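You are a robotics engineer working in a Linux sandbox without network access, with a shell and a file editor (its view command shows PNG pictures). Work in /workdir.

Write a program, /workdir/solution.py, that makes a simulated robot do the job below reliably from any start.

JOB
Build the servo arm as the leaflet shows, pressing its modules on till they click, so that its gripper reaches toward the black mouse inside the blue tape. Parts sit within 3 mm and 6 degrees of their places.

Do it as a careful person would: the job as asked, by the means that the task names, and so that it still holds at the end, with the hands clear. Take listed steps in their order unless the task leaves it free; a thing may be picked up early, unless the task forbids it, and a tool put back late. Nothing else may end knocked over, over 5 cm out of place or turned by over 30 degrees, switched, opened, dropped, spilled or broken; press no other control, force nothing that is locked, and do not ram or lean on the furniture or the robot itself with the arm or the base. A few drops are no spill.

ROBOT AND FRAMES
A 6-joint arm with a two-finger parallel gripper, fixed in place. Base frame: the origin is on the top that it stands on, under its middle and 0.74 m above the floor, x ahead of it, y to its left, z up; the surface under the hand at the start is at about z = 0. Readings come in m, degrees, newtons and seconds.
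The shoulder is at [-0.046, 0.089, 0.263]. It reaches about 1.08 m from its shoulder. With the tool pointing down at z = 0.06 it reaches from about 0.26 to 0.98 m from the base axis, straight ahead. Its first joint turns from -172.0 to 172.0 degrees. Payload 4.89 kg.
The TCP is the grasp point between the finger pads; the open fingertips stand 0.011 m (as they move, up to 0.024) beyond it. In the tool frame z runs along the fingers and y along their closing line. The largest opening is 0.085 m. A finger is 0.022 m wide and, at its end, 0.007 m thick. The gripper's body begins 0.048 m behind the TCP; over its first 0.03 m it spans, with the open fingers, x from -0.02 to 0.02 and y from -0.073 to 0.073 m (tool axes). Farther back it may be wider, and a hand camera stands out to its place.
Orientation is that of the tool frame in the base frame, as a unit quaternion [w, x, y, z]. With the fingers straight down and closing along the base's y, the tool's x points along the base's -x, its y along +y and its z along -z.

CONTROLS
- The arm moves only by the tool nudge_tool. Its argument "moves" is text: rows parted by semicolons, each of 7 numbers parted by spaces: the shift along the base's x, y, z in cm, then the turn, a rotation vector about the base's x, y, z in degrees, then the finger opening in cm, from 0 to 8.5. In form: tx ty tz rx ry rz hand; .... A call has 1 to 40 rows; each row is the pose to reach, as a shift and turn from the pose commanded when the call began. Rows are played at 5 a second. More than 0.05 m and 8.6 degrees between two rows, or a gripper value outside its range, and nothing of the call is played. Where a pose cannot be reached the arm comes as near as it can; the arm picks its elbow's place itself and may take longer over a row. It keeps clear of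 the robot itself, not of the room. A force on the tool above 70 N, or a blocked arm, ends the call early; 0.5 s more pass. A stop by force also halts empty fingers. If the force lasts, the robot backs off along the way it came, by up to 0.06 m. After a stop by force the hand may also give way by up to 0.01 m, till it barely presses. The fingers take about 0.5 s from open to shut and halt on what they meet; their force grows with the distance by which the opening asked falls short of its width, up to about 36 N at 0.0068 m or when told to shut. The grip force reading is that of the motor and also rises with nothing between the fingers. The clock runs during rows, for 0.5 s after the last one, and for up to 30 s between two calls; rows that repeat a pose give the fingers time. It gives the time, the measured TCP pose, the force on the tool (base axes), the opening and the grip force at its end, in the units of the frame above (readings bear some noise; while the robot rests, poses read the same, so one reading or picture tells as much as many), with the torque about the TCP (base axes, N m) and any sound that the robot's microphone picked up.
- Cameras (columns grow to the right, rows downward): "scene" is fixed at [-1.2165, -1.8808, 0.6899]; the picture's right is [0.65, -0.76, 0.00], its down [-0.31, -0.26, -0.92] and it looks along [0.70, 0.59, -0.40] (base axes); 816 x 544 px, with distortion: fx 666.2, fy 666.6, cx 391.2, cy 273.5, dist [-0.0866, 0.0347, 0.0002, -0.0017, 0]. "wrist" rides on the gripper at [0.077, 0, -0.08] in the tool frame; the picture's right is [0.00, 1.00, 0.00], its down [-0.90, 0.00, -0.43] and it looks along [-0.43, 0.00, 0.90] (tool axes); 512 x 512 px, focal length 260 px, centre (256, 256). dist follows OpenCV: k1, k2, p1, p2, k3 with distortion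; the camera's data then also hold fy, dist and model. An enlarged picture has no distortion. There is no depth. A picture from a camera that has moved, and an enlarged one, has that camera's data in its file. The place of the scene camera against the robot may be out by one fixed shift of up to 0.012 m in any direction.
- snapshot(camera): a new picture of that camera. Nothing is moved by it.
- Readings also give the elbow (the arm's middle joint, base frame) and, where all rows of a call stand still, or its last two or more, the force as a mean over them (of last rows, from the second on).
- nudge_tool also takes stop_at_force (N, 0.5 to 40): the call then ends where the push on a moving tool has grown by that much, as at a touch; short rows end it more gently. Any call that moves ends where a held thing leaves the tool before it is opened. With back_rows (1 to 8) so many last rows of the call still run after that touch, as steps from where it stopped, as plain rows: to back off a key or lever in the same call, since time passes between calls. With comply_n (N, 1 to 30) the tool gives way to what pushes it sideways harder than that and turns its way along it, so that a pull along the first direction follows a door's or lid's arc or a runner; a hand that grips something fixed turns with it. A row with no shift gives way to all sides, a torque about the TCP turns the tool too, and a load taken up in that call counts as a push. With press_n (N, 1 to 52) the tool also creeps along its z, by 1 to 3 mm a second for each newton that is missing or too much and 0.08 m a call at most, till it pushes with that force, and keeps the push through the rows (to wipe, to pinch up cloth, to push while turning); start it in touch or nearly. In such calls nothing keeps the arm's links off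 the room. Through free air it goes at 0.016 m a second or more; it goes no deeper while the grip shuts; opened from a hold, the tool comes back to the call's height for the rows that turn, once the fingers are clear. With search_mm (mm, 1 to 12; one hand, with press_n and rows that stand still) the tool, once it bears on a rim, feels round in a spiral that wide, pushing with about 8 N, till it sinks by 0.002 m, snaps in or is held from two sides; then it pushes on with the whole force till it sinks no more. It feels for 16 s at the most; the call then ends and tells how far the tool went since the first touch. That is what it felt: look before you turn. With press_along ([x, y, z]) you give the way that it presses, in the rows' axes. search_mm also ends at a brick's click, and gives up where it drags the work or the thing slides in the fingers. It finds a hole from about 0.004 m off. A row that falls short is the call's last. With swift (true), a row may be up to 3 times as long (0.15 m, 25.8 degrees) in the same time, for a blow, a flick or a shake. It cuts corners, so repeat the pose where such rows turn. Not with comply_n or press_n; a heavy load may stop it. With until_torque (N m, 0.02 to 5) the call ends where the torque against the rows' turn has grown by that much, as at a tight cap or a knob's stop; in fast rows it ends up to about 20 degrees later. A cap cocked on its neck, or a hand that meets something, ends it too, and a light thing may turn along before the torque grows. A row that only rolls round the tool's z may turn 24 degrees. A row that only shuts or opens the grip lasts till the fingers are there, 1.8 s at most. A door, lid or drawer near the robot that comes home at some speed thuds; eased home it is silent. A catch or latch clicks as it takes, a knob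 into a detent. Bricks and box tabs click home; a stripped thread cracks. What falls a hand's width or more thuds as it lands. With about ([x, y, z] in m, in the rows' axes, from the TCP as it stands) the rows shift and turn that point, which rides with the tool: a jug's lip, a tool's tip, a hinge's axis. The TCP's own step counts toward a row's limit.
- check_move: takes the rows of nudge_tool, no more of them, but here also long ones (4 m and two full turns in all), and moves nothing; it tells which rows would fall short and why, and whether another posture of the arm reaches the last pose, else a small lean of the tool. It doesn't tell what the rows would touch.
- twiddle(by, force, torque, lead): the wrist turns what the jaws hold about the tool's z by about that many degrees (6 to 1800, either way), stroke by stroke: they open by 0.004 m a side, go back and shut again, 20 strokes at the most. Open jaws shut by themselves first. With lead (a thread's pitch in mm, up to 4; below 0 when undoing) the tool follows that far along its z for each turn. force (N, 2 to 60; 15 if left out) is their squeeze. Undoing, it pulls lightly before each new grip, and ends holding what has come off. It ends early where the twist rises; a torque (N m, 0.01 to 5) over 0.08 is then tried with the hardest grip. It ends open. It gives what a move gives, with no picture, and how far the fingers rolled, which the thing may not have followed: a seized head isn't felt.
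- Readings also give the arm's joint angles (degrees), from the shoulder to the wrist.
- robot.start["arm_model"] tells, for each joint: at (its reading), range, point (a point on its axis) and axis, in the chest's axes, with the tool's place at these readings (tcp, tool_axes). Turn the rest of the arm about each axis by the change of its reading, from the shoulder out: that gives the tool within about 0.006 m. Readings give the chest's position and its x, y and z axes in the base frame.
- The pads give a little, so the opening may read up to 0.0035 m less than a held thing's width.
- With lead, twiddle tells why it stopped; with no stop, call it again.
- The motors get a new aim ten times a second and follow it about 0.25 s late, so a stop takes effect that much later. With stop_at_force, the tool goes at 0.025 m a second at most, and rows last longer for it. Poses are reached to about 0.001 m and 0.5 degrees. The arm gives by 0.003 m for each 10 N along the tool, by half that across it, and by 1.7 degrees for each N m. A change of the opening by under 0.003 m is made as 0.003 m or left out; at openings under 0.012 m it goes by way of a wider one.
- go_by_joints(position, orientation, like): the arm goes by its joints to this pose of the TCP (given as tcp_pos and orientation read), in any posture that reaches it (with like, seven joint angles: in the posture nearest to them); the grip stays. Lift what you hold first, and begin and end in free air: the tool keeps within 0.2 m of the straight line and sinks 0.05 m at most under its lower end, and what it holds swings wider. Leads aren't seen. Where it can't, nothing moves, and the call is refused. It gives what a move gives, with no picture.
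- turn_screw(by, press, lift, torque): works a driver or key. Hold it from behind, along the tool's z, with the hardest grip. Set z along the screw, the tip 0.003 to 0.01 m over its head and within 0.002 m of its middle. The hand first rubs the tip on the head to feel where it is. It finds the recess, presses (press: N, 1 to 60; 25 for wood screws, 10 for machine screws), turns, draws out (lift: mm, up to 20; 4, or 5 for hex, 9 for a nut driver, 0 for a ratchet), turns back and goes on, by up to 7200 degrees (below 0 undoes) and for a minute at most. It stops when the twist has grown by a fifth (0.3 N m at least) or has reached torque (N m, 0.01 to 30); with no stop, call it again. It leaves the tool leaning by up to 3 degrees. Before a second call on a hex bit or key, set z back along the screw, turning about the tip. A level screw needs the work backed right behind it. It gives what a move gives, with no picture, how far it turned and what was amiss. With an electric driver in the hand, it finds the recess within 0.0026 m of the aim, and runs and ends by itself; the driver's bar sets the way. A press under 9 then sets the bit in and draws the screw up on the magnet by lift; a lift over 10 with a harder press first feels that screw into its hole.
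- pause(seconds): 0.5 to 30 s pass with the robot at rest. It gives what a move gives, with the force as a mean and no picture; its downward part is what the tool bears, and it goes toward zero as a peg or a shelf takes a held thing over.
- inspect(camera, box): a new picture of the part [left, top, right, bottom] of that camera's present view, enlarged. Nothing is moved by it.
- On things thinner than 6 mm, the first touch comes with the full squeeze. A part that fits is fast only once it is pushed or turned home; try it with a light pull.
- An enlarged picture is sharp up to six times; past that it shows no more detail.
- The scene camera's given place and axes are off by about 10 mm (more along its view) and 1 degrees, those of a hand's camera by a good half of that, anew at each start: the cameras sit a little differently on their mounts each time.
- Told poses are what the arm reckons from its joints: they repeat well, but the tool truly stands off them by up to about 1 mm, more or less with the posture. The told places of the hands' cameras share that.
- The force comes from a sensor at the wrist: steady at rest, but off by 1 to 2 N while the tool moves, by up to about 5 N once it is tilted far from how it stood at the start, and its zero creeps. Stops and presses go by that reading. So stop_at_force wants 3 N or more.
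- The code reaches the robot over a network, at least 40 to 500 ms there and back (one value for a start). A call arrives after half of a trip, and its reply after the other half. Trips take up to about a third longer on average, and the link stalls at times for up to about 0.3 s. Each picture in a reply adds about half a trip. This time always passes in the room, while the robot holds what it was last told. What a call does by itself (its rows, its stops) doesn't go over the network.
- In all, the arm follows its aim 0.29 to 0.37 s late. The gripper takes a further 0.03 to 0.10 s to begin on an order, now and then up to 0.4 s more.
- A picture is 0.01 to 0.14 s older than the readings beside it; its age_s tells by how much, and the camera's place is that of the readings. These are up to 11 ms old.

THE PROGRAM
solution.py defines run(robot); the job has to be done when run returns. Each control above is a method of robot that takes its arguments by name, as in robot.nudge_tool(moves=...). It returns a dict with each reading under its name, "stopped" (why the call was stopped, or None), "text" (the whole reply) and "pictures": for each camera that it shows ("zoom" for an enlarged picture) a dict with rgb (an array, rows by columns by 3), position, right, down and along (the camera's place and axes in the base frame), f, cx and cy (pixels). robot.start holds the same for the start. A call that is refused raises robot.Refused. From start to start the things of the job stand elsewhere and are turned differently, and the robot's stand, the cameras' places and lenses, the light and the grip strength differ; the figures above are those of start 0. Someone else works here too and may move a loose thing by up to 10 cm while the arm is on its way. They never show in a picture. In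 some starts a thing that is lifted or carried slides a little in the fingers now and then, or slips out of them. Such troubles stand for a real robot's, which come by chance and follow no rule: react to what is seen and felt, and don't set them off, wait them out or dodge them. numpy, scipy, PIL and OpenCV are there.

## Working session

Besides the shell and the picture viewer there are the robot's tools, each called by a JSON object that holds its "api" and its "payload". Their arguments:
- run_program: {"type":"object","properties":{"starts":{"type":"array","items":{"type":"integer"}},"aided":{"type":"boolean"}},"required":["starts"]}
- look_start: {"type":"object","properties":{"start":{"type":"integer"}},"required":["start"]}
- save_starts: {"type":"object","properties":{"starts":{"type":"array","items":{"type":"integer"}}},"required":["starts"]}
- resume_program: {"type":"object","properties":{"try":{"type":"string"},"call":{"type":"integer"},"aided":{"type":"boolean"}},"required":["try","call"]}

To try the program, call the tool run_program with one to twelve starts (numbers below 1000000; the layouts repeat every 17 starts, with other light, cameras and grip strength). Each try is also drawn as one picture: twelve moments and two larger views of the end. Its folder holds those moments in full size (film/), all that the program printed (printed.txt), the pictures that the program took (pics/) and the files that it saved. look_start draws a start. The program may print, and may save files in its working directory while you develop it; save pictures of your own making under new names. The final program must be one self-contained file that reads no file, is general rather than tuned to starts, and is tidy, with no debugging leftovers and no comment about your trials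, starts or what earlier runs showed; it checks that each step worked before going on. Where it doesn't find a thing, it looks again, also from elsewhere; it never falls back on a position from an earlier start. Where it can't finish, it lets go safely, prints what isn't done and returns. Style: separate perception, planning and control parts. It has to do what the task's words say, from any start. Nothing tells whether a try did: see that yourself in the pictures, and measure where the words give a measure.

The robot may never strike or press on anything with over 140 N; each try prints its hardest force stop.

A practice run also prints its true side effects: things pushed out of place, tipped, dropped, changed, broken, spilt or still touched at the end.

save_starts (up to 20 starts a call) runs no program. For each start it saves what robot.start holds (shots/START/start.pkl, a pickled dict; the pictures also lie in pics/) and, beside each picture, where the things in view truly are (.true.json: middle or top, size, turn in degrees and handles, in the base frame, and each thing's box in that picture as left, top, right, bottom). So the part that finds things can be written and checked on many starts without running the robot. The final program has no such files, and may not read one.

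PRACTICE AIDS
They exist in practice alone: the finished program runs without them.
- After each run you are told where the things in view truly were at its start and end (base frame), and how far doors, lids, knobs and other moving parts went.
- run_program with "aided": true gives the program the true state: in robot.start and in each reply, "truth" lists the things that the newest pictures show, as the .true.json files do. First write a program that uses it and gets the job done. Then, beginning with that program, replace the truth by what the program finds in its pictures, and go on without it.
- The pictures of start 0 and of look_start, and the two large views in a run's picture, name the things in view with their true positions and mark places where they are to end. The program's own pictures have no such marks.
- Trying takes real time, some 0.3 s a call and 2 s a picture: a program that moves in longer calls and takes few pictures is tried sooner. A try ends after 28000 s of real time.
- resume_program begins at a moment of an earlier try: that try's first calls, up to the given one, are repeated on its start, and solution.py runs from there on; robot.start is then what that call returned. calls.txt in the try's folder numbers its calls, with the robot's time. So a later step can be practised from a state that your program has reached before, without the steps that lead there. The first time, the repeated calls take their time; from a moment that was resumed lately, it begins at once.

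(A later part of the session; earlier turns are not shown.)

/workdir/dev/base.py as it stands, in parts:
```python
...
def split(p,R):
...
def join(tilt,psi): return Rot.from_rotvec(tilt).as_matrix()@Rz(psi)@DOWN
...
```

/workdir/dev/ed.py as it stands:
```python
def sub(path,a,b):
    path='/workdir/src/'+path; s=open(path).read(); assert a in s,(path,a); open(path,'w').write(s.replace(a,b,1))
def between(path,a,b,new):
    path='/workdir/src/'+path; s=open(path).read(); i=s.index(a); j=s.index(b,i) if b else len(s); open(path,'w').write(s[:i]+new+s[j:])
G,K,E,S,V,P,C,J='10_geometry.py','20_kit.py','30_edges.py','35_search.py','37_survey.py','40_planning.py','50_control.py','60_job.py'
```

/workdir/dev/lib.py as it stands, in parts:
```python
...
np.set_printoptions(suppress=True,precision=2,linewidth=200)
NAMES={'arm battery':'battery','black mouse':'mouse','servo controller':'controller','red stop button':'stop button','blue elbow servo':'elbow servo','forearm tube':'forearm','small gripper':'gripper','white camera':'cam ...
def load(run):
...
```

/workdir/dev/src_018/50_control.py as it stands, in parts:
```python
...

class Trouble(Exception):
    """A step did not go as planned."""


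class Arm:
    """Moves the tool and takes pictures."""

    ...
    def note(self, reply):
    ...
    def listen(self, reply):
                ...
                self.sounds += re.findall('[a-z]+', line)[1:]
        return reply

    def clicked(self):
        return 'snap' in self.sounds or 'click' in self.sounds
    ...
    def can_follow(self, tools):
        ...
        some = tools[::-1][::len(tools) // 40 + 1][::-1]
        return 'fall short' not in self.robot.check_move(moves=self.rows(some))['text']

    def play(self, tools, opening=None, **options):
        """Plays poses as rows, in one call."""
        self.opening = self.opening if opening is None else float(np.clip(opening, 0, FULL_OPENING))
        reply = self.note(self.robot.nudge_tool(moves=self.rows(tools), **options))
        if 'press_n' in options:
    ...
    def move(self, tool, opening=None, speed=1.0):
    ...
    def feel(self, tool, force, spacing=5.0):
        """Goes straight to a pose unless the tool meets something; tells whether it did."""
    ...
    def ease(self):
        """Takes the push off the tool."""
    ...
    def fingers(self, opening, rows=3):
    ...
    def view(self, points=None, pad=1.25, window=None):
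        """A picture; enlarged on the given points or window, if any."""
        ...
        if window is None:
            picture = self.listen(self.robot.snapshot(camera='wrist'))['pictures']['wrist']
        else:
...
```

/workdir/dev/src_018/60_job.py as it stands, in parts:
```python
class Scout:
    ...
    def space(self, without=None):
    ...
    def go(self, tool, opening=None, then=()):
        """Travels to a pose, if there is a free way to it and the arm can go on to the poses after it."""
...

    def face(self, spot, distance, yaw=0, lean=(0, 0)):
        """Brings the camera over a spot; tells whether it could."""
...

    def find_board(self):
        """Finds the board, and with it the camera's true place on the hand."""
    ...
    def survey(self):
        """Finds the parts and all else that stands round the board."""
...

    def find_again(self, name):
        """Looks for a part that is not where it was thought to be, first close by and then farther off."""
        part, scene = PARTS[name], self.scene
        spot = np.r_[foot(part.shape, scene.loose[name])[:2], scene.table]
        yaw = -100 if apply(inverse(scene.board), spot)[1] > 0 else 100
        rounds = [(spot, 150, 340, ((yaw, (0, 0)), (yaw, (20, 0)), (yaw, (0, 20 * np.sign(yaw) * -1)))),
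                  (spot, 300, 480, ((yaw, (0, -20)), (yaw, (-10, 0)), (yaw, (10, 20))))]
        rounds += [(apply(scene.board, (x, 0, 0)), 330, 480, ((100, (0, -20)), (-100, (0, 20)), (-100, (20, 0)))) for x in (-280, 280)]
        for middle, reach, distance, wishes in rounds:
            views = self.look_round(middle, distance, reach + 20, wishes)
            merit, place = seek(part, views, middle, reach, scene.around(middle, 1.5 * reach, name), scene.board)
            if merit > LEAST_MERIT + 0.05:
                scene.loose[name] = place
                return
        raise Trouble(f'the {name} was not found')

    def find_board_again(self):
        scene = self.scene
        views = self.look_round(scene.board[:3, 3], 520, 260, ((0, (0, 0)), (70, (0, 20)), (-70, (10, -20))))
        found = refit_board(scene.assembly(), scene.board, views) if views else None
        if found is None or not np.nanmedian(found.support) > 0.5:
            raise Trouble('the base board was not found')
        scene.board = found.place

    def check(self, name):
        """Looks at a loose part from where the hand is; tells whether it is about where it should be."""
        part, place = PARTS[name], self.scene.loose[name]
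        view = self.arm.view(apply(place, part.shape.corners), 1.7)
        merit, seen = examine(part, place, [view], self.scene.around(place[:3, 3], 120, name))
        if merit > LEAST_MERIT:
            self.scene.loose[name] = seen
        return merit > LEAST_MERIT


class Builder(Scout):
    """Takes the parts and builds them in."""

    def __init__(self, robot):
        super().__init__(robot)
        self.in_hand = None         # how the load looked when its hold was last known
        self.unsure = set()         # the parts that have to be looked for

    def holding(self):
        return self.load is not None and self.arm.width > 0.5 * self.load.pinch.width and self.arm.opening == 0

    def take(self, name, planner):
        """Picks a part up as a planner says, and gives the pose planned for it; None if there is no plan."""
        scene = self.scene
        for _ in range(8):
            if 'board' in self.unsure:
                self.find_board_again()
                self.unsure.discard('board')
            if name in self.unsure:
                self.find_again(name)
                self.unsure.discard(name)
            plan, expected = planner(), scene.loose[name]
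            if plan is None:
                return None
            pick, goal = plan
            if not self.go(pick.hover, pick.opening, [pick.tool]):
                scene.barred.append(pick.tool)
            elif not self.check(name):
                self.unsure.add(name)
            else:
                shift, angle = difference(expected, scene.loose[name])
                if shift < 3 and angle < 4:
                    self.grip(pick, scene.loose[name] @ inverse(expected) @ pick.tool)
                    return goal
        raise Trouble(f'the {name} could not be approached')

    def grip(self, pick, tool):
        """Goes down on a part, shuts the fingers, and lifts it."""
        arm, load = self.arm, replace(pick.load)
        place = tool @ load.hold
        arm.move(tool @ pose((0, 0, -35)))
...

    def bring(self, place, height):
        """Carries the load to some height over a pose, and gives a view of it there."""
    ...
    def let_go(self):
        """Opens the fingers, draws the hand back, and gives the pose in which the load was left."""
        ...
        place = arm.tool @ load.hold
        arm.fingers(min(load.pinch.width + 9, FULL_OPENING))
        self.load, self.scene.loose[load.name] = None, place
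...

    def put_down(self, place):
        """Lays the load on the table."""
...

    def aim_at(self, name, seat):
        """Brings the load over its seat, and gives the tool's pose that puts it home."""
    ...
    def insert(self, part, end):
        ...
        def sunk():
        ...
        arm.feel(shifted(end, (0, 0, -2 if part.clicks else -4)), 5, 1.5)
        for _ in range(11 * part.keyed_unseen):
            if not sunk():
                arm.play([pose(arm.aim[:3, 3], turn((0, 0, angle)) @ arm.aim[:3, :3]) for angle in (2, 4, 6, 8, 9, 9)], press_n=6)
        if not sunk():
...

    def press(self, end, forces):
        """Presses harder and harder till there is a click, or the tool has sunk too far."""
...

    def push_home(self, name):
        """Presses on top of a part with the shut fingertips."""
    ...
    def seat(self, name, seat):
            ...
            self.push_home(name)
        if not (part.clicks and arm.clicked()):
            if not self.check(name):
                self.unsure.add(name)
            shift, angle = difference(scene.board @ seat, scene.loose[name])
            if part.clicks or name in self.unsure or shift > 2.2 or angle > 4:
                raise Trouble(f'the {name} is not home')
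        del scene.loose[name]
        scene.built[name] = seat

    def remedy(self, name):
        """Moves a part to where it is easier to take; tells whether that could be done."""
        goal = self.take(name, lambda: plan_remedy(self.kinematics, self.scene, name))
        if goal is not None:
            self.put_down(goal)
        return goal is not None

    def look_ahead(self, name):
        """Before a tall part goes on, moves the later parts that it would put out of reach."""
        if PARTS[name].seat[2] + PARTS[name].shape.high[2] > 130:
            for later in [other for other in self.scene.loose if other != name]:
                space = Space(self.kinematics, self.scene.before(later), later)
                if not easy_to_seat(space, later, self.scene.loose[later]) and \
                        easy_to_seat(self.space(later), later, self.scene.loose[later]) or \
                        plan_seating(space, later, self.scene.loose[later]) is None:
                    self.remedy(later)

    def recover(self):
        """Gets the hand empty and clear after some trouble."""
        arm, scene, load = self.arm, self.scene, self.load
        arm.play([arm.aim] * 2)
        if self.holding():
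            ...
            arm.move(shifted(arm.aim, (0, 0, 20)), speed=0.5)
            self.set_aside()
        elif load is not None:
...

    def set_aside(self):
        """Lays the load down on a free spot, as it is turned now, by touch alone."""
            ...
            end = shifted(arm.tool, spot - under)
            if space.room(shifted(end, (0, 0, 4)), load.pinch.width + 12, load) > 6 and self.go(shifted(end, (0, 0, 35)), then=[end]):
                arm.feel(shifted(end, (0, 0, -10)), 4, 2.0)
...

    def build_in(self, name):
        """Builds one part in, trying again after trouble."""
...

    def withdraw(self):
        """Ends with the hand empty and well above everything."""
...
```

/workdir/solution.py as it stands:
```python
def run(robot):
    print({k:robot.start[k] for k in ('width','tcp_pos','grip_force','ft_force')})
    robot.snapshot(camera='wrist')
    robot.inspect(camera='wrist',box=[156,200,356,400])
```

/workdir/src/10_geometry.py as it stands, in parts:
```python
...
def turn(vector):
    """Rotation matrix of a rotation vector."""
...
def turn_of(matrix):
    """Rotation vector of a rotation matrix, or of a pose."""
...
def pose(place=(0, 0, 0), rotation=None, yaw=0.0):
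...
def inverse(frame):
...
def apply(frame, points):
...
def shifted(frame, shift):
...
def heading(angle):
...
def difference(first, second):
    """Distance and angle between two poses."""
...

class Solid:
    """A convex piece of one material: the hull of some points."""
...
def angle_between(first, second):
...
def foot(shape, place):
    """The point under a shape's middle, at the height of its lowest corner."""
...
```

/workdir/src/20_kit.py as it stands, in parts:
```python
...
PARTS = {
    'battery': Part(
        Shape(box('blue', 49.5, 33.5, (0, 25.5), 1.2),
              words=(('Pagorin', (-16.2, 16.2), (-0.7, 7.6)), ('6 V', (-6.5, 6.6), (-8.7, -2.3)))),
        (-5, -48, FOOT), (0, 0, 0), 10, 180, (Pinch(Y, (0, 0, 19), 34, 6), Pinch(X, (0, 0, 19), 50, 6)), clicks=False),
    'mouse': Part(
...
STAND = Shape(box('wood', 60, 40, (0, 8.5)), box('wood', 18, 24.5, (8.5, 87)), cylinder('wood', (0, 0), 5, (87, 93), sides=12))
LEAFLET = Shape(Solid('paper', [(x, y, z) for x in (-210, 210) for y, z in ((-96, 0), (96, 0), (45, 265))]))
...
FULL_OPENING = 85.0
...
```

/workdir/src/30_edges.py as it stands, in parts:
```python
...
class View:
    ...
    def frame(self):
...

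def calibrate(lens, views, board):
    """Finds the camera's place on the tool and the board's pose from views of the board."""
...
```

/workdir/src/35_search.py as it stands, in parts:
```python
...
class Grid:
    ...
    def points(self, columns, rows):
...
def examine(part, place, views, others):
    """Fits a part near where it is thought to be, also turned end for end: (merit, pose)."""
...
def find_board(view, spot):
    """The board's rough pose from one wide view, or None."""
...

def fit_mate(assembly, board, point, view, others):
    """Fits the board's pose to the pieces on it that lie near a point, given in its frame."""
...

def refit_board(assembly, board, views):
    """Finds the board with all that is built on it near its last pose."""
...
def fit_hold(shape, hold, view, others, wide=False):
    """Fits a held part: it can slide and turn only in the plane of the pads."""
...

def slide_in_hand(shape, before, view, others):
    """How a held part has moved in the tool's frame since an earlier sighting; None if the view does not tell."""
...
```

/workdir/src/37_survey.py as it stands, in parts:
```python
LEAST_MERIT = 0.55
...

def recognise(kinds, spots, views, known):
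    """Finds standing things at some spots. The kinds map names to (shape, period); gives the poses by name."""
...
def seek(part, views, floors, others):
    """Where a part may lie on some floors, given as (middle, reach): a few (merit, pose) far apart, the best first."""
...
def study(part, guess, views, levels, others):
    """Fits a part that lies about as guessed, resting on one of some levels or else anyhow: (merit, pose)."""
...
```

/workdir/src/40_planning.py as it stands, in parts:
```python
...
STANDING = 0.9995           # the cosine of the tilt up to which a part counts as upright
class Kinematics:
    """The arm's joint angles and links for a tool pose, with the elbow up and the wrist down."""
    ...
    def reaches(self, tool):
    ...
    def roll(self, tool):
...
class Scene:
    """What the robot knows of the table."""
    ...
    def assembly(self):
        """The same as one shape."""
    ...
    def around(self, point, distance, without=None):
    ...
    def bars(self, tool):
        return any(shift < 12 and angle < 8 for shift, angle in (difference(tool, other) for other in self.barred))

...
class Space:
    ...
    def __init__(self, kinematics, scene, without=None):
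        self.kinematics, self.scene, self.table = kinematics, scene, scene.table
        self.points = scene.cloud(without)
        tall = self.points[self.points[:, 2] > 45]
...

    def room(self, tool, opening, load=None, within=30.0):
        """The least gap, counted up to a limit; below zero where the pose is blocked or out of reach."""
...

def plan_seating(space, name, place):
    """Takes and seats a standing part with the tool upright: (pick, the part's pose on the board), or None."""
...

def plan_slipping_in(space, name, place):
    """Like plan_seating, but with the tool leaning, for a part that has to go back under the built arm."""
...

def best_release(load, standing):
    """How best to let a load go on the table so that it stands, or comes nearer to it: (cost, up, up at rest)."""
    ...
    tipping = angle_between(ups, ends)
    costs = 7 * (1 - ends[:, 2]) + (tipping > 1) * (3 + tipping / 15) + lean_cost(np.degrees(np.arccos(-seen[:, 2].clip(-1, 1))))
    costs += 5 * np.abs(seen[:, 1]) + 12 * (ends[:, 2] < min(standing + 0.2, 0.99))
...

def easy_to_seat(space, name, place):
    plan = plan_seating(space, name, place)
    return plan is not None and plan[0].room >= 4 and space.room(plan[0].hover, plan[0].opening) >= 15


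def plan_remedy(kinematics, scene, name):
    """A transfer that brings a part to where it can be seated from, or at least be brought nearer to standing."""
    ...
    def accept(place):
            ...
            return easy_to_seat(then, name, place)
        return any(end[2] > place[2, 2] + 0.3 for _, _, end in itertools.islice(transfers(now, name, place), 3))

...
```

```bash
cd /workdir && cat > /tmp/e.py <<'E'
exec(open('/workdir/dev/ed.py').read())
between(P,"        self.points = scene.cloud(without)","    def room(self",'''        cloud = scene.cloud(without)
        self.points = cloud[cloud[:, 0].argsort()]
        self.columns = self.points.T.copy()
        tall = cloud[cloud[:, 2] > 45]
        self.tall = tall[np.unique(np.round(tall / 10), axis=0, return_index=True)[1]]

    def near(self, boxes, frame, within):
        """The least gap between some boxes and the things, counted up to a limit."""
        bounds = np.array([boxes[:, 0].min(0) - within, boxes[:, 1].max(0) + within])
        corners = box_corners(bounds[None], frame)[0]
        low, high = corners.min(0), corners.max(0)
        slab = slice(*np.searchsorted(self.columns[0], (low[0], high[0])))
        _, y, z = self.columns[:, slab]
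        local = (self.points[slab][(y > low[1]) & (y < high[1]) & (z > low[2]) & (z < high[2])] - frame[:3, 3]) @ frame[:3, :3]
        return min(box_gaps(boxes, local[((local > bounds[0]) & (local < bounds[1])).all(1)]).min(), within)

''')
between(P,"def plan_seating(","def plan_slipping_in(",'''def seatings(space, name, place):
    """Ways to take and seat a standing part with the tool upright: (cost, pick, the part's pose on the board)."""
    part = PARTS[name]
    turns = [(spin, 1) for spin in np.arange(0, 360, part.period)] if part.period < 180 else [(0, 1), (0, -1)]
    for (rank, pinch), (spin, flip) in itertools.product(enumerate(part.pinches), turns):
        start = place @ pose(yaw=spin)
        pick = plan_pick(space, name, start, pinch.width, pinch_pose(pinch, start, flip))
        end_spins = [spin] if part.shape.words else np.arange(0, 360, max(part.period, 90))
        for seat in [pose(part.seat, yaw=end_spin) for end_spin in end_spins if pick]:
            room = seat_room(space, pick.load, seat)
            if room < 0.8:
                continue
            tool = space.scene.board @ seat @ inverse(pick.load.hold)
            rolls = np.array([space.kinematics.roll(pick.tool), space.kinematics.roll(tool)])
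            cost = abs(rolls[0] - rolls[1]) / 200 + np.maximum(abs(rolls) - 160, 0).sum() / 2
            cost -= min(pick.room, 7) + 0.5 * min(room, 4) + 0.1 * space.room(shifted(tool, (0, 0, 45)), pinch.width + 8)
            cost += 1.5 * rank * (not part.round_piece) + max(abs(rolls[1]) - 100, 0) * part.keyed_unseen
            yield cost, pick, seat


def plan_seating(space, name, place):
    """The best way to take a part to its seat: (pick, the part's pose on the board), or None."""
    if place[2, 2] < STANDING:
        return None
    best = min(seatings(space, name, place), key=score, default=None)
    if best is None and not PARTS[name].clicks and len(space.scene.built) > list(PARTS).index(name):
        return plan_slipping_in(space, name, place)
    return best and best[1:]


''')
between(P,"def easy_to_seat(","def plan_remedy(",'''def easy_to_seat(space, name, place):
    return place[2, 2] > STANDING and any(pick.room >= 4 and space.room(pick.hover, pick.opening) >= 15
                                          for _, pick, _ in seatings(space, name, place))


''')
E
python /tmp/e.py; timeout 570 python dev/t17.py
```

```text
battery [-0. -0. -1.] | w34 lean 52/38 side -0 tip 0 -> 0.00 | w34 lean 30/60 side 0 tip 0 -> 1.00 1s
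battery [ 0. -1. -0.] | w50 lean 15/25 side -0 tip 50 -> 1.00 0s
battery [1. 0. 0.] | w34 lean 30/60 side -0 tip 0 -> 1.00 0s
mouse [ 0.1  0.  -1. ] | w50 lean 0/0 side -0 tip 0 -> -1.00 | w52 lean 60/54 side -0 tip 60 -> 1.00 1s
stop button [ 0. -0. -1.] | w30 lean 30/60 side 2 tip 0 -> 0.00 | w30 lean 23/31 side 1 tip 37 -> 1.00 2s
stop button [ 0.29 -0.96  0.  ] | w30 lean 23/28 side -1 tip 39 -> 1.00 0s
controller [ 0.13 -0.   -0.99] | w46 lean 37/45 side -0 tip 0 -> 0.00 | w46 lean 22/21 side -0 tip 46 -> 1.00 1s
controller [ 0. -1. -0.] | w60 lean 23/17 side -0 tip 50 -> 1.00 1s
controller [-0.  1.  0.] | w60 lean 22/25 side 1 tip 43 -> 1.00 0s
controller [-1. -0. -0.] | w46 lean 15/21 side 0 tip 54 -> 1.00 1s
controller [ 1. -0. -0.] | w46 lean 23/21 side 0 tip 46 -> 1.00 0s
controller [-0.   -0.94 -0.35] | w60 lean 7/13 side 0 tip 0 -> -0.00 | w60 lean 23/17 side 0 tip 50 -> 1.00 1s
base servo [ 0. -1.  0.] | w53 lean 30/60 side -0 tip 0 -> 1.00 0s
base servo [-0.  1.  0.] | w40 lean 45/32 side -1 tip 13 -> 1.00 0s
base servo [ 0.4  -0.   -0.92] | w20 lean 45/37 side 0 tip 0 -> 0.27 | w20 lean 45/29 side -0 tip 0 -> 1.00 1s
base servo [-0.96 -0.    0.27] | w20 lean 37/37 side 0 tip 0 -> 1.00 0s
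base servo [ 0.96 -0.    0.27] | w20 lean 45/29 side 0 tip 0 -> 1.00 0s
base servo [-0.84  0.   -0.55] | w20 lean 30/19 side -0 tip 0 -> 0.27 | w20 lean 37/37 side 0 tip 0 -> 1.00 1s
turntable [ 0.  0. -1.] | w56 lean 37/53 side -2 tip 0 -> -0.00 | w56 lean 23/16 side -0 tip 51 -> 1.00 2s
shoulder servo [ 0.99  0.   -0.16] | w41 lean 37/62 side -0 tip 0 -> 1.00 1s
shoulder servo [-0. -1.  0.] | w41 lean 37/53 side -0 tip 0 -> 1.00 0s
shoulder servo [0. 1. 0.] | w41 lean 22/68 side 0 tip 0 -> 1.00 0s
shoulder servo [-0.54 -0.   -0.84] | w42 lean 22/35 side 0 tip 0 -> 0.00 NONE 35s
shoulder servo [-0.66 -0.    0.75] | w42 lean 23/19 side 0 tip 0 -> 1.00 0s
shoulder servo [-1.  0. -0.] NONE 40s
upper arm link [ 1.  0. -0.] | w32 lean 45/45 side -0 tip 0 -> 1.00 1s
upper arm link [-0. -1. -0.] | w24 lean 45/45 side 0 tip 0 -> 1.00 1s
elbow servo [ 0.99  0.   -0.16] | w41 lean 37/62 side -0 tip 0 -> 1.00 1s
elbow servo [-0. -1.  0.] | w41 lean 37/53 side -0 tip 0 -> 1.00 1s
elbow servo [0. 1. 0.] | w41 lean 22/68 side 0 tip 0 -> 1.00 1s
elbow servo [-0.54 -0.   -0.84] | w42 lean 22/35 side 0 tip 0 -> 0.00 NONE 35s
elbow servo [-0.66 -0.    0.75] | w42 lean 23/19 side 0 tip 0 -> 1.00 0s
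elbow servo [-1.  0. -0.] NONE 37s
forearm [-0.  1. -0.] | w12 lean 15/23 side 23 tip 52 -> 1.00 1s
forearm [ 0. -1.  0.] | w12 lean 15/24 side -23 tip 52 -> 1.00 2s
forearm [ 0. -0. -1.] | w12 lean 30/31 side 31 tip 0 -> -0.49 | w12 lean 30/8 side -0 tip 0 -> -0.00 | w12 lean 15/24 side 23 tip 52 -> 1.00 3s
forearm [ 0.   -0.87 -0.49] | w12 lean 29/0 side -0 tip 0 -> -0.00 | w12 lean 15/24 side 23 tip 52 -> 1.00 1s
forearm [-0.    0.87 -0.49] | w12 lean 29/0 side 0 tip 0 -> 0.00 | w12 lean 15/23 side 23 tip 52 -> 1.00 3s
counterweight [ 0. -0. -1.] | w28 lean 38/53 side 0 tip 0 -> 0.00 | w28 lean 22/14 side 0 tip 54 -> 1.00 1s
counterweight [-0.  1.  0.] | w28 lean 22/25 side 1 tip 43 -> 1.00 0s
wrist servo [-0.  1.  0.] | w20 lean 30/60 side 0 tip 0 -> 1.00 1s
wrist servo [-0. -1.  0.] | w20 lean 45/45 side 0 tip 0 -> 1.00 1s
wrist servo [-0.84  0.    0.54] | w34 lean 30/27 side -0 tip 0 -> 1.00 1s
wrist servo [ 0.89  0.   -0.45] | w34 lean 37/66 side -6 tip 15 -> 1.00 1s
wrist servo [-0.29 -0.   -0.96] | w34 lean 30/30 side 0 tip 46 -> 0.54 | w34 lean 30/27 side 0 tip 0 -> 1.00 1s
gripper [ 1.   -0.    0.03] | w33 lean 38/51 side -0 tip 0 -> 1.00 0s
gripper [-0.    0.98 -0.18] | w16 lean 0/34 side 32 tip 58 -> 0.03 | w33 lean 23/66 side 0 tip 0 -> 1.00 1s
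camera [-1.  0. -0.] | w24 lean 30/60 side 0 tip 0 -> 1.00 0s
camera [-0.  1.  0.] | w24 lean 15/44 side -0 tip 31 -> 1.00 0s
camera [ 0. -1. -0.] | w24 lean 30/60 side 0 tip 0 -> 1.00 0s
camera [ 0.  0. -1.] | w18 lean 45/45 side -0 tip 0 -> -0.00 | w24 lean 15/44 side -0 tip 31 -> 1.00 1s
camera [ 0.87 -0.    0.49] | w24 lean 22/38 side -0 tip 0 -> 1.00 0s
camera [ 1. -0.  0.] | w24 lean 7/22 side 0 tip 0 -> 0.49 | w24 lean 22/38 side 0 tip 0 -> 1.00 1s
```

```bash
cd /workdir && cat > /tmp/e.py <<'E'
exec(open('/workdir/dev/ed.py').read())
between(P,"    costs = 7 * (1 - ends","    able = ",'''    costs = 7 * (1 - ends[:, 2]) + 4 * (ends[:, 2] < 0.99) + 20 * ~improves(standing, ends[:, 2])
    costs += (tipping > 1) * (3 + tipping / 7) + lean_cost(angle_between(seen, -np.array(Z))) + 5 * np.abs(seen[:, 1])
''')
sub(P,"def best_release(",'''def improves(before, after):
    """Whether a part has come much nearer to standing, by the cosines of its tilts."""
    return after > min(before + 0.2, 0.99)


def best_release(''')
sub(P,"any(end[2] > place[2, 2] + 0.3 for","any(improves(place[2, 2], end[2]) for")
sub(C,"""        return reply

    def follow(""","""        if 'left the tool' in (reply['stopped'] or ''):
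            raise Trouble('the part slipped out of the fingers')
        return reply

    def follow(""")
between(J,"    def face(self","    def find_board(self",'''    def face(self, spot, distance, yaw=0, lean=(0, 0), unhidden=False):
        """Brings the camera over a spot, with the hand empty and open; tells whether it could."""
        tools = viewpoints(self.space(), self.arm.lens, spot, distance, yaw, lean, unhidden)
        return any(self.go(tool, FULL_OPENING) for tool in itertools.islice(tools, 6))

    def look_round(self, spot, distance, radius, leans, unhidden=False):
        """Enlarged views of the table round a spot, one for each wished lean."""
        ring = np.add(spot, [radius * heading(angle) for angle in range(0, 360, 30)])
        yaw = -100 if apply(inverse(self.scene.board), spot)[1] > 0 else 100
        return [self.arm.view(ring, 1.1) for lean in leans if self.face(spot, distance, yaw, lean, unhidden)]

''')
between(J,"    def find_again(self","    def check(self",'''    def find_again(self, name):
        """Looks for a part that is not where it was thought to be, first close by and then all over the table."""
        part, scene = PARTS[name], self.scene
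        regions = [(apply(scene.board, (x, 0, 0)), 330, 480) for x in (-280, 280)]
        if name in scene.loose:
            spot = np.r_[foot(part.shape, scene.loose[name])[:2], scene.table]
            regions = [(spot, 150, 340), (spot, 300, 480)] + regions
        for middle, reach, distance in regions:
            views = self.look_round(middle, distance, reach + 20, ((20, 0), (0, 20), (0, -20)))
            others = scene.around(middle, 1.5 * reach, name)
            for merit, place in seek(part, views, scene.floors(middle, reach), others) if views else ():
                if merit < 0.8 or foot(part.shape, place)[2] > scene.table + 5 or part.shape.words:
                    merit, place = self.look_closely(name, place)
                if merit > LEAST_MERIT + 0.05:
                    return scene.note(name, place)
        raise Trouble(f'the {name} was not found')

    def look_closely(self, name, guess):
        """Looks from several sides at what may be a part: (merit, pose)."""
        part, scene = PARTS[name], self.scene
        spot = apply(guess, part.shape.middle)
        views = self.look_round(spot, 270, part.shape.radius + 35, ((0, 0), (30, 0), (-10, 30), (-10, -30)), True)
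        if len(views) < 2:
            return 0.0, guess
        return study(part, guess, views, scene.levels(spot), scene.around(spot, 150, name))

    def find_board_again(self):
        scene = self.scene
        views = self.look_round(scene.board[:3, 3], 520, 260, ((20, 0), (0, 20), (0, -20)))
        found = refit_board(scene.assembly(), scene.board, views) if views else None
        if found is None or not np.nanmedian(found.support) > 0.5:
            raise Trouble('the base board was not found')
        scene.board = found.place

''')
between(J,"class Builder","    def bring(",'''class Builder(Scout):
    """Takes the parts and builds them in."""

    def __init__(self, robot):
        super().__init__(robot)
        self.in_hand = None         # how the load looked when its hold was last known
        self.unsure = set()         # the things that have to be looked for
        self.shaken = False         # whether something fell since the parts that lie free on the board were checked

    def holding(self):
        return self.load is not None and self.arm.width > 0.5 * self.load.width and self.arm.opening == 0

    def locate(self):
        """Looks for all things whose place is not sure."""
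        if 'board' in self.unsure:
            self.find_board_again()
            self.unsure.discard('board')
        for name in [name for name in PARTS if name in self.unsure]:
            self.find_again(name)
            self.unsure.discard(name)

    def take(self, name, planner):
        """Picks a part up as a planner says, and gives what it planned for it; None if there is no plan."""
        scene, confirmed = self.scene, False
        for _ in range(8):
            plan, expected = planner(), scene.loose[name]
            if plan is None:
                return None
            pick, goal = plan
            if not self.go(pick.hover, pick.opening, [pick.tool]):
                scene.barred.append(pick.tool)
            elif self.check(name) or confirmed:
                if is_near(expected, scene.loose[name], 3, 4):
                    self.grip(pick, scene.loose[name] @ inverse(expected) @ pick.tool)
                    return goal
            else:
                self.find_again(name)
                confirmed = is_near(expected, scene.loose[name], 2, 4)
        raise Trouble(f'the {name} could not be approached')

    def grip(self, pick, tool):
        """Goes down on a part, shuts the fingers, and lifts it."""
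        arm, load = self.arm, replace(pick.load)
        place = tool @ load.hold
        arm.move(tool @ pose((0, 0, -35)))
        self.unsure.add(load.name)
        if arm.feel(tool, 7):
            self.scene.barred.append(tool)
            raise Trouble(f'the fingers met something at the {load.name}')
        arm.fingers(0, 4)
        if not -4.5 < arm.width - load.width < 2.5:
            arm.fingers(pick.opening)
            self.scene.barred.append(tool)
            raise Trouble(f'the fingers did not close on the {load.name}')
        load.hold = load.hold.copy()
        load.hold[[0, 2], 3] = (inverse(arm.tool) @ place)[[0, 2], 3]
        self.in_hand = fit_hold(load.shape, load.hold, arm.view(apply(place, load.shape.corners), 1.4),
                                self.scene.around(place[:3, 3], 80, load.name))
        self.load = load
        del self.scene.loose[load.name]
        self.unsure.discard(load.name)
        arm.move(shifted(arm.aim, (0, 0, 26)))

''')
sub(J,"load.pinch.width + 9","load.width + 9")
sub(J,"load.pinch.width + 12, load) > 6","load.width + 12, load) > 6")
sub(J,"space.room(shifted(end, (0, 0, 4))","space.room(shifted(end, (0, 0, 8))")
between(J,"    def put_down(","    def aim_at(",'''    def put_down(self, place, final):
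        """Lets the load go on the table in one pose, from which it is to come to rest in another."""
        name = self.load.name
        self.bring(place, 26)
        self.arm.feel(shifted(place @ inverse(self.load.hold), (0, 0, -4)), 4, 2.0)
        self.let_go()
        self.scene.loose[name] = final
        if not (is_near(place, final, 1, 1) and self.check(name, 0.7)):
            self.unsure.add(name)

''')
sub(J,"def check(self, name):","def check(self, name, least=LEAST_MERIT):")
sub(J,"""        if merit > LEAST_MERIT:
            self.scene.loose[name] = seen
        return merit > LEAST_MERIT""","""        if merit > least:
            self.scene.loose[name] = seen
        return merit > least""")
between(J,"        for _ in range(11 * part.keyed_unseen):","        if not sunk():\n            arm.play([arm.aim] * 5, press_n=10)",'''        if part.keyed_unseen and not sunk():
            self.feel_for_key(sunk)
''')
sub(J,"    def press(self",'''    def feel_for_key(self, sunk):
        """Turns the load under a light push till its socket catches on the peg, and takes the twist off again."""
        arm = self.arm

        def roll(angles):
            arm.play([pose(arm.aim[:3, 3], turn((0, 0, angle)) @ arm.aim[:3, :3]) for angle in angles], press_n=7)

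        for _ in range(14):
            roll((1.5, 3, 4.5, 6, 7, 7, 7))
            if arm.torque[2] < -0.15:
                return roll((-1, -2, -2, -2))
            if sunk():
                return None

    def press(self''')
between(J,"        if not (part.clicks and arm.clicked()):","    def look_ahead(",'''        if not (part.clicks and arm.clicked()):
            if not self.check(name):
                self.unsure.add(name)
            if part.clicks or name in self.unsure or not is_near(scene.board @ seat, scene.loose[name], 2.2, 4):
                raise Trouble(f'the {name} is not home')
        del scene.loose[name]
        scene.built[name] = seat

    def remedy(self, name):
        """Moves a part to where it is easier to take; tells whether that could be done."""
        goal = self.take(name, lambda: plan_remedy(self.kinematics, self.scene, name))
        if goal is not None:
            self.put_down(*goal)
            self.locate()
        return goal is not None

    def clear_away(self, name):
        """Moves a part from where it lies; first a neighbour, if that keeps the hand from it."""
        scene = self.scene
        if self.remedy(name):
            return
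        other = blocker(self.kinematics, scene, name)
        if other in scene.built:
            scene.loose[other] = scene.board @ scene.built.pop(other)
        if other is None or not self.remedy(other) or not self.remedy(name):
            scene.barred.clear()
            self.unsure.add(name)
            raise Trouble(f'the hand finds no room at the {name}')

''')
between(J,"    def recover(self","    def set_aside(",'''    def review(self):
        """Looks whether the parts that do not click are still in their places; those that are not count as loose."""
        scene = self.scene
        for name in [name for name in scene.built if not PARTS[name].clicks]:
            part, place = PARTS[name], scene.board @ scene.built[name]
            views = self.look_round(place[:3, 3], 300, part.shape.radius + 30, ((0, 0), (20, 20)), True)
            seat = scene.built.pop(name)
            merit, seen = examine(part, place, views, scene.around(place[:3, 3], 150))
            if not views or merit > LEAST_MERIT and is_near(place, seen, 2.4, 4.5):
                scene.built[name] = seat
            else:
                scene.loose[name] = seen if merit > LEAST_MERIT else place
                self.find_again(name)
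                if is_near(place, scene.loose[name], 2.4, 4.5):
                    scene.built[name] = seat
                    del scene.loose[name]
        self.shaken = False

    def recover(self):
        """Gets the hand empty and clear after some trouble."""
        arm, scene, load = self.arm, self.scene, self.load
        arm.play([arm.aim] * 2)
        if self.holding():
            arm.ease()
            arm.move(shifted(arm.aim, (0, 0, 20)), speed=0.5)
            return self.set_aside()
        if load is not None:
            place = arm.tool @ load.hold
            scene.loose[load.name] = shifted(place, (0, 0, scene.table - foot(load.shape, place)[2]))
            self.unsure.add(load.name)
            self.load, self.shaken = None, True
        back = arm.aim @ pose((0, 0, -40))
        if self.kinematics.reaches(back):
            arm.move(back, speed=0.5)

''')
between(J,"    def build_in(",None,'''    def advance(self, name):
        """Builds a part in, or does the next thing that this needs."""
        scene = self.scene
        if name not in scene.loose:
            self.find_again(name)
        for other in scene.in_the_way(name):
            self.clear_away(other)
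        if self.next_part() == name:
            self.look_ahead(name)
            seat = self.take(name, lambda: plan_seating(self.space(name), name, scene.loose[name]))
            self.clear_away(name) if seat is None else self.seat(name, seat)

    def next_part(self):
        return next((name for name in PARTS if name not in self.scene.built), None)

    def build(self):
        """Builds all parts in, in their order, and tries again after trouble."""
        tries, troubled = collections.Counter(), False
        while tries[self.next_part()] < MOST_TRIES:
            tries[self.next_part()] += 1
            try:
                if troubled:
                    self.recover()
                    troubled = False
                self.locate()
                if self.shaken or self.next_part() is None:
                    self.review()
                if self.next_part() is None:
                    return
                self.advance(self.next_part())
            except Trouble as trouble:
                print(f'Trying again: {trouble}.')
                troubled = True

    def withdraw(self):
        """Ends with the hand empty and well above everything."""
        arm = self.arm
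        for _ in range(3):
            try:
                if self.load is not None:
                    self.recover()
                if self.scene.board is not None:
                    self.face(self.scene.board[:3, 3], 520)
                return
            except (Trouble, arm.robot.Refused) as trouble:
                print(f'While withdrawing: {trouble}.')


def run(robot):
    builder = Builder(robot)
    try:
        builder.find_board()
        builder.survey()
        builder.build()
    except (Trouble, robot.Refused) as trouble:
        print(f'Stopped: {trouble}.')
    builder.withdraw()
    left = [name for name in PARTS if name not in builder.scene.built]
    print('Not built in: ' + ', '.join(left) if left else 'The servo arm is built.')
''')
sub(C,"\n\nclass Trouble","MOST_TRIES = 12             # for each part\n\n\nclass Trouble")
sub(G,"class Solid:",'''def is_near(first, second, shift, angle):
    return bool(np.less(difference(first, second), (shift, angle)).all())


class Solid:''')
sub(P,"any(shift < 12 and angle < 8 for shift, angle in (difference(tool, other) for other in self.barred))","any(is_near(tool, other, 12, 8) for other in self.barred)")
E
python /tmp/e.py; grep -n "pinch\.\|\.pinch" src/5*.py src/6*.py; grep -n "GIVE =" -A4 src/50_control.py
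cat > dev/hooks.py <<'E'


import pickle as _pickle, sys as _sys, traceback as _tb, time as _time, random as _random
np.set_printoptions(suppress=True,precision=2,linewidth=200)
_NAMES={'arm battery':'battery','black mouse':'mouse','servo controller':'controller','red stop button':'stop button','blue elbow servo':'elbow servo','forearm tube':'forearm','small gripper':'gripper','white camera':'camera'}
_LOG=[]; _TR={}; _S={'calls':0,'b':None,'t':0,'stop':None}; _TXT=[]; _DROPPED=set()
def _state(b):
    s=b.scene
    return dict(table=s.table,board=s.board,wall=s.wall,ground=s.ground,loose=dict(s.loose),built=dict(s.built),fix=[('L' if a is LEAFLET else 'S',p) for a,p in s.fixtures],mount=b.arm.lens.mount,colour=b.arm.lens.table,barred=list(s.barred),unsure=set(b.unsure),
                load=None if b.load is None else (b.load.name,b.load.width,b.load.hold),in_hand=None if getattr(b,'in_hand',None) is None else (b.in_hand.place.copy(),b.in_hand.support))
def _say(*a): _TXT.append(' '.join([f"[{_S['calls']} {_S['t']:.0f}s]"]+[str(x) for x in a]))
_print=print
def print(*a):
    _say('PRINT',*a)
    if not str(a[0]).startswith('Trying'): _print(*a)
_view=Arm.view
def _v(self,*a,**k):
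    v=_view(self,*a,**k); f=_sys._getframe(1)
    _LOG.append(dict(tag=f.f_code.co_name,up=f.f_back.f_code.co_name,name=f.f_locals.get('name') or getattr(f.f_locals.get('load'),'name',None) or f.f_back.f_locals.get('name'),jpg=cv2.imencode('.jpg',v.rgb,[1,97,cv2.IMWRITE_JPEG_SAMPLING_FACTOR,cv2.IMWRITE_JPEG_SAMPLING_FACTOR_444])[1],f=v.focal,c=v.centre+0.5,tool=v.tool,w=v.opening,call=_S['calls'],state=_state(_S['b']),truth=dict(_TR),fresh=_S.get('fresh')))
    return v
Arm.view=_v
def _wrapf(name,fmt):
    f=globals()[name]
    def g(*a,**k):
        t=_time.process_time(); r=f(*a,**k); m=fmt(a,r)
        if m: _say('  ',name,m,'(%.1fs)'%(_time.process_time()-t))
        return r
    globals()[name]=g
def _pn(part): return [n for n,p in PARTS.items() if p is part or p.shape is part][0]
def _d(a,b): return f'{(b-a)[:3,3]} {turn_of(b[:3,:3]@a[:3,:3].T)}'
def _tilt(p): return np.degrees(np.arccos(np.clip(p[2,2],-1,1)))
def _at(n,p): return f'{apply(p,PARTS[n].shape.middle).round(0)} tilt {_tilt(p):.0f} up {p[2,:3]}'
def _true(n): return f"TRUE {(np.array(_TR[n]['centre'])*1000).round(0)} tilt {_TR[n].get('tilt')}"+('' if n in _S.get('fresh',[]) else ' (stale)') if n in _TR else ''
_wrapf('examine',lambda a,r:f'{_pn(a[0])} {r[0]:.2f} {_d(a[1],r[1])}')
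_wrapf('seek',lambda a,r:f'{_pn(a[0])} '+'; '.join(f'{m:.2f} {_at(_pn(a[0]),p)}' for m,p in r)+' '+_true(_pn(a[0])))
_wrapf('study',lambda a,r:f'{_pn(a[0])} {r[0]:.2f} {_at(_pn(a[0]),r[1])} {len(a[2])} views '+_true(_pn(a[0])))
_wrapf('slide_in_hand',lambda a,r:'None' if r is None else '' if np.allclose(r,np.eye(4)) else f'{apply(r,apply(a[1].place,a[0].middle))-apply(a[1].place,a[0].middle)} {turn_of(r)}')
_wrapf('refit_board',lambda a,r:f'{r.support} {_d(a[1],r.place)}')
_wrapf('fit_mate',lambda a,r:f'{r.support} {_d(a[1],r.place)}')
_wrapf('blocker',lambda a,r:f'{a[2]} {r}')
_wrapf('calibrate',lambda a,r:f'{r.support} {r.place[:3,3]} {turn_of(r.place)} mount {a[0].mount[:3,3]}')
_wrapf('recognise',lambda a,r:f'{len(a[1])} spots, missing {[n for n in a[0] if n not in r]}')
_wrapf('plan_remedy',lambda a,r:f'{a[2]} '+('None' if r is None else f'w {r[0].load.width:.0f} lean {180-_tilt(r[0].tool):.0f}/{180-_tilt(r[1][0]@inverse(r[0].load.hold)):.0f} tip {angle_between(r[1][0][2,:3],r[1][1][2,:3]):.0f} room {r[0].room:.1f} from {_at(a[2],a[1].loose[a[2]])} to {_at(a[2],r[1][1])}'))
def _wrapm(cls,name):
    f=getattr(cls,name)
    def g(self,*a,**k):
        _say(name,*[x for x in a if isinstance(x,str)])
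        if name=='advance': _LOG.append(dict(tag='advance',name=a[0],state=_state(self),call=_S['calls'],truth=dict(_TR)))
        return f(self,*a,**k)
    setattr(cls,name,g)
for _n in ('advance','find_again','recover','set_aside','push_home','put_down','withdraw','review'): _wrapm(Builder,_n)
_sv=Builder.survey
def _survey(self):
    _sv(self); _LOG.append(dict(tag='scene',state=_state(self),clutter=self.scene.clutter,truth=dict(_TR),call=_S['calls'],start={k:v for k,v in self.arm.robot.start.items() if k!='pictures'})); _say('surveyed',len(self.scene.clutter))
    if globals().get('SURVEY_ONLY'): raise SystemExit
Builder.survey=_survey
_init=Builder.__init__
def _i(self,robot): _S['b']=self; _init(self,robot)
Builder.__init__=_i
_play=Arm.play
def _p(self,tools,opening=None,**k):
    b=_S['b']; f=_sys._getframe(1)
    if globals().get('DROP') and b.load and b.load.name not in _DROPPED and f.f_code.co_name=='follow' and f.f_back.f_code.co_name=='go':
        _DROPPED.add(b.load.name)
        if _RND.random()<DROP:
            i=_RND.randrange(1,len(tools)); tools=tools[:i+2]
            self.opening=0; rows=self.rows(tools).split('; '); w=min(8.5,b.load.width/10+1.5)
            rows=[r if j<i-1 else r.rsplit(' ',1)[0]+f' {w:.2f}' for j,r in enumerate(rows+[rows[-1]]*2)][-40:]
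            self.note(self.robot.nudge_tool(moves='; '.join(rows))); self.aim=self.tool; self.opening=w*10
            _say('DROP',b.load.name,'at',self.tool[:3,3]); raise Trouble('test drop')
    try: r=_play(self,tools,opening,**k)
    except Trouble: _say('SLIP',b.load and b.load.name,self.tool[:3,3]); raise
    if opening==0 and f.f_code.co_name=='fingers' and 'load' in f.f_back.f_locals and abs(self.width-f.f_back.f_locals['load'].width)>1.5: _say('      width',round(self.width,1),round(f.f_back.f_locals['load'].width,1))
    while f and 'end' not in f.f_locals: f=f.f_back
    extra=[l for l in r['text'].split('\n') if not any(l.startswith(x) for x in ('mean f','time_s','tcp_pos','orient','ft_','width','grip_f','joint','elbow','chest'))]
    if extra or 'press_n' in k or (k and f): _say('     ',k,'h %.1f'%(self.tool[2,3]-f.f_locals['end'][2,3]) if f else '',(self.tool-f.f_locals['end'])[:2,3] if f else self.tool[:3,3],'F',self.force,'Tz',self.torque[2],'w %.1f'%self.width,[e.split(';')[0].replace('the force on the tool changed by as much as was asked','touch')[:150] for e in extra])
    return r
Arm.play=_p
_run=run
def run(robot):
    global _RND; _RND=_random.Random(str(robot.start['tcp_pos'])+str(robot.start['pictures']['wrist']['rgb'].sum()))
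    def wrap_(name):
        f=getattr(robot,name)
        def g(**k):
            r=f(**k); _S['calls']+=1; _S['t']=r.get('time_s',_S['t'])
            if name in ('snapshot','inspect'):
                _S['fresh']=[]
                for o in r.get('truth',[]) or []:
                    n=_NAMES.get(o['name'],o['name']); b=_S['b']; _S['fresh'].append(n)
                    if n in _TR and (n in PARTS or 'board' in n or 'stand' in n) and _S.get('last')!=n and np.linalg.norm(np.subtract(o['centre'],_TR[n]['centre']))>0.0025 and not (b.load and b.load.name==n): _say('   TRUTH moved',n,_TR[n]['centre'],'->',o['centre'],o['yaw'],o.get('tilt'))
                    _TR[n]=o
                if _S['b'].load: _S['last']=_S['b'].load.name
            return r
        setattr(robot,name,g)
    for n in ('nudge_tool','snapshot','inspect','check_move','pause'): wrap_(n)
    try:
        if globals().get('RESUME'):
            R=_pickle.loads(RESUME); robot.start.setdefault('pictures',{}); robot.start['pictures']['wrist']=robot.snapshot(camera='wrist')['pictures']['wrist'] if 0 else R['picture']
            b=Builder(robot); st=R['state']; b.arm.lens.mount=st['mount']; b.arm.lens.table=st['colour']; _S['calls']=R['call']; _DROPPED.update(R['dropped']); b.kinematics=Kinematics(R['start'])
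            b.scene=Scene(st['table'],st['board'],st['wall'],st['ground'],dict(st['loose']),dict(st['built']),[(LEAFLET if k=='L' else STAND,p) for k,p in st['fix']],R['clutter']); b.unsure=set(st['unsure']); b.arm.opening=b.arm.width
            _LOG.append(dict(tag='scene',state=_state(b),clutter=b.scene.clutter,truth={},call=R['call'],start=R['start']))
            b.build(); b.withdraw(); print('left',[n for n in PARTS if n not in b.scene.built])
        else: _run(robot)
    except SystemExit: pass
    except Exception: print(_tb.format_exc())
    finally:
        _say('end cpu',round(_time.process_time())); _pickle.dump(_LOG,open('log.pkl','wb')); open('log.txt','w').write('\n'.join(_TXT)+'\n')
        _print('drops',sum('DROP' in t for t in _TXT),'slips',sum('SLIP' in t for t in _TXT),'other retries',sum('Trying' in t and 'test drop' not in t and 'slipped' not in t for t in _TXT))
E
cat > mk.sh <<'E'
cd /workdir
case $1 in
 final) cat src/[1-6]*.py > solution.py;;
 survey) (cat src/[1-6]*.py dev/hooks.py; echo "SURVEY_ONLY=True") > solution.py;;
 drop) (cat src/[1-6]*.py dev/hooks.py; echo "DROP=$2") > solution.py;;
 resume) (cat src/[1-6]*.py dev/hooks.py; python dev/res.py $2 $3; echo "DROP=${4:-0}") > solution.py;;
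 *) cat src/[1-6]*.py dev/hooks.py > solution.py;;
esac
python -c "import solution"
E
cat > dev/res.py <<'E'
import pickle,sys,numpy as np
L=pickle.load(open(f'/workdir/runs/{sys.argv[1]}/log.pkl','rb')); c=int(sys.argv[2])
sc=[l for l in L if l['tag']=='scene'][0]; l=[l for l in L if l['call']==c][-1]
R=dict(state=l['state'],clutter=sc['clutter'].astype(np.float16),call=c,start=sc['start'],dropped=list(l['state']['built'])+[l.get('name')],picture=dict(rgb=np.zeros((512,512,0),np.uint8),f=260.2,cx=256,cy=256))
print('RESUME=',repr(pickle.dumps(R)))
E
sh mk.sh; python -m pyflakes solution.py 2>&1 | head
```

```text
7:GIVE = 0.37                 # mm by which the arm yields to each newton along the tool
8-MOST_TRIES = 12             # for each part
9-
10-
11-class Trouble(Exception):
python3.13: No module named pyflakes
```

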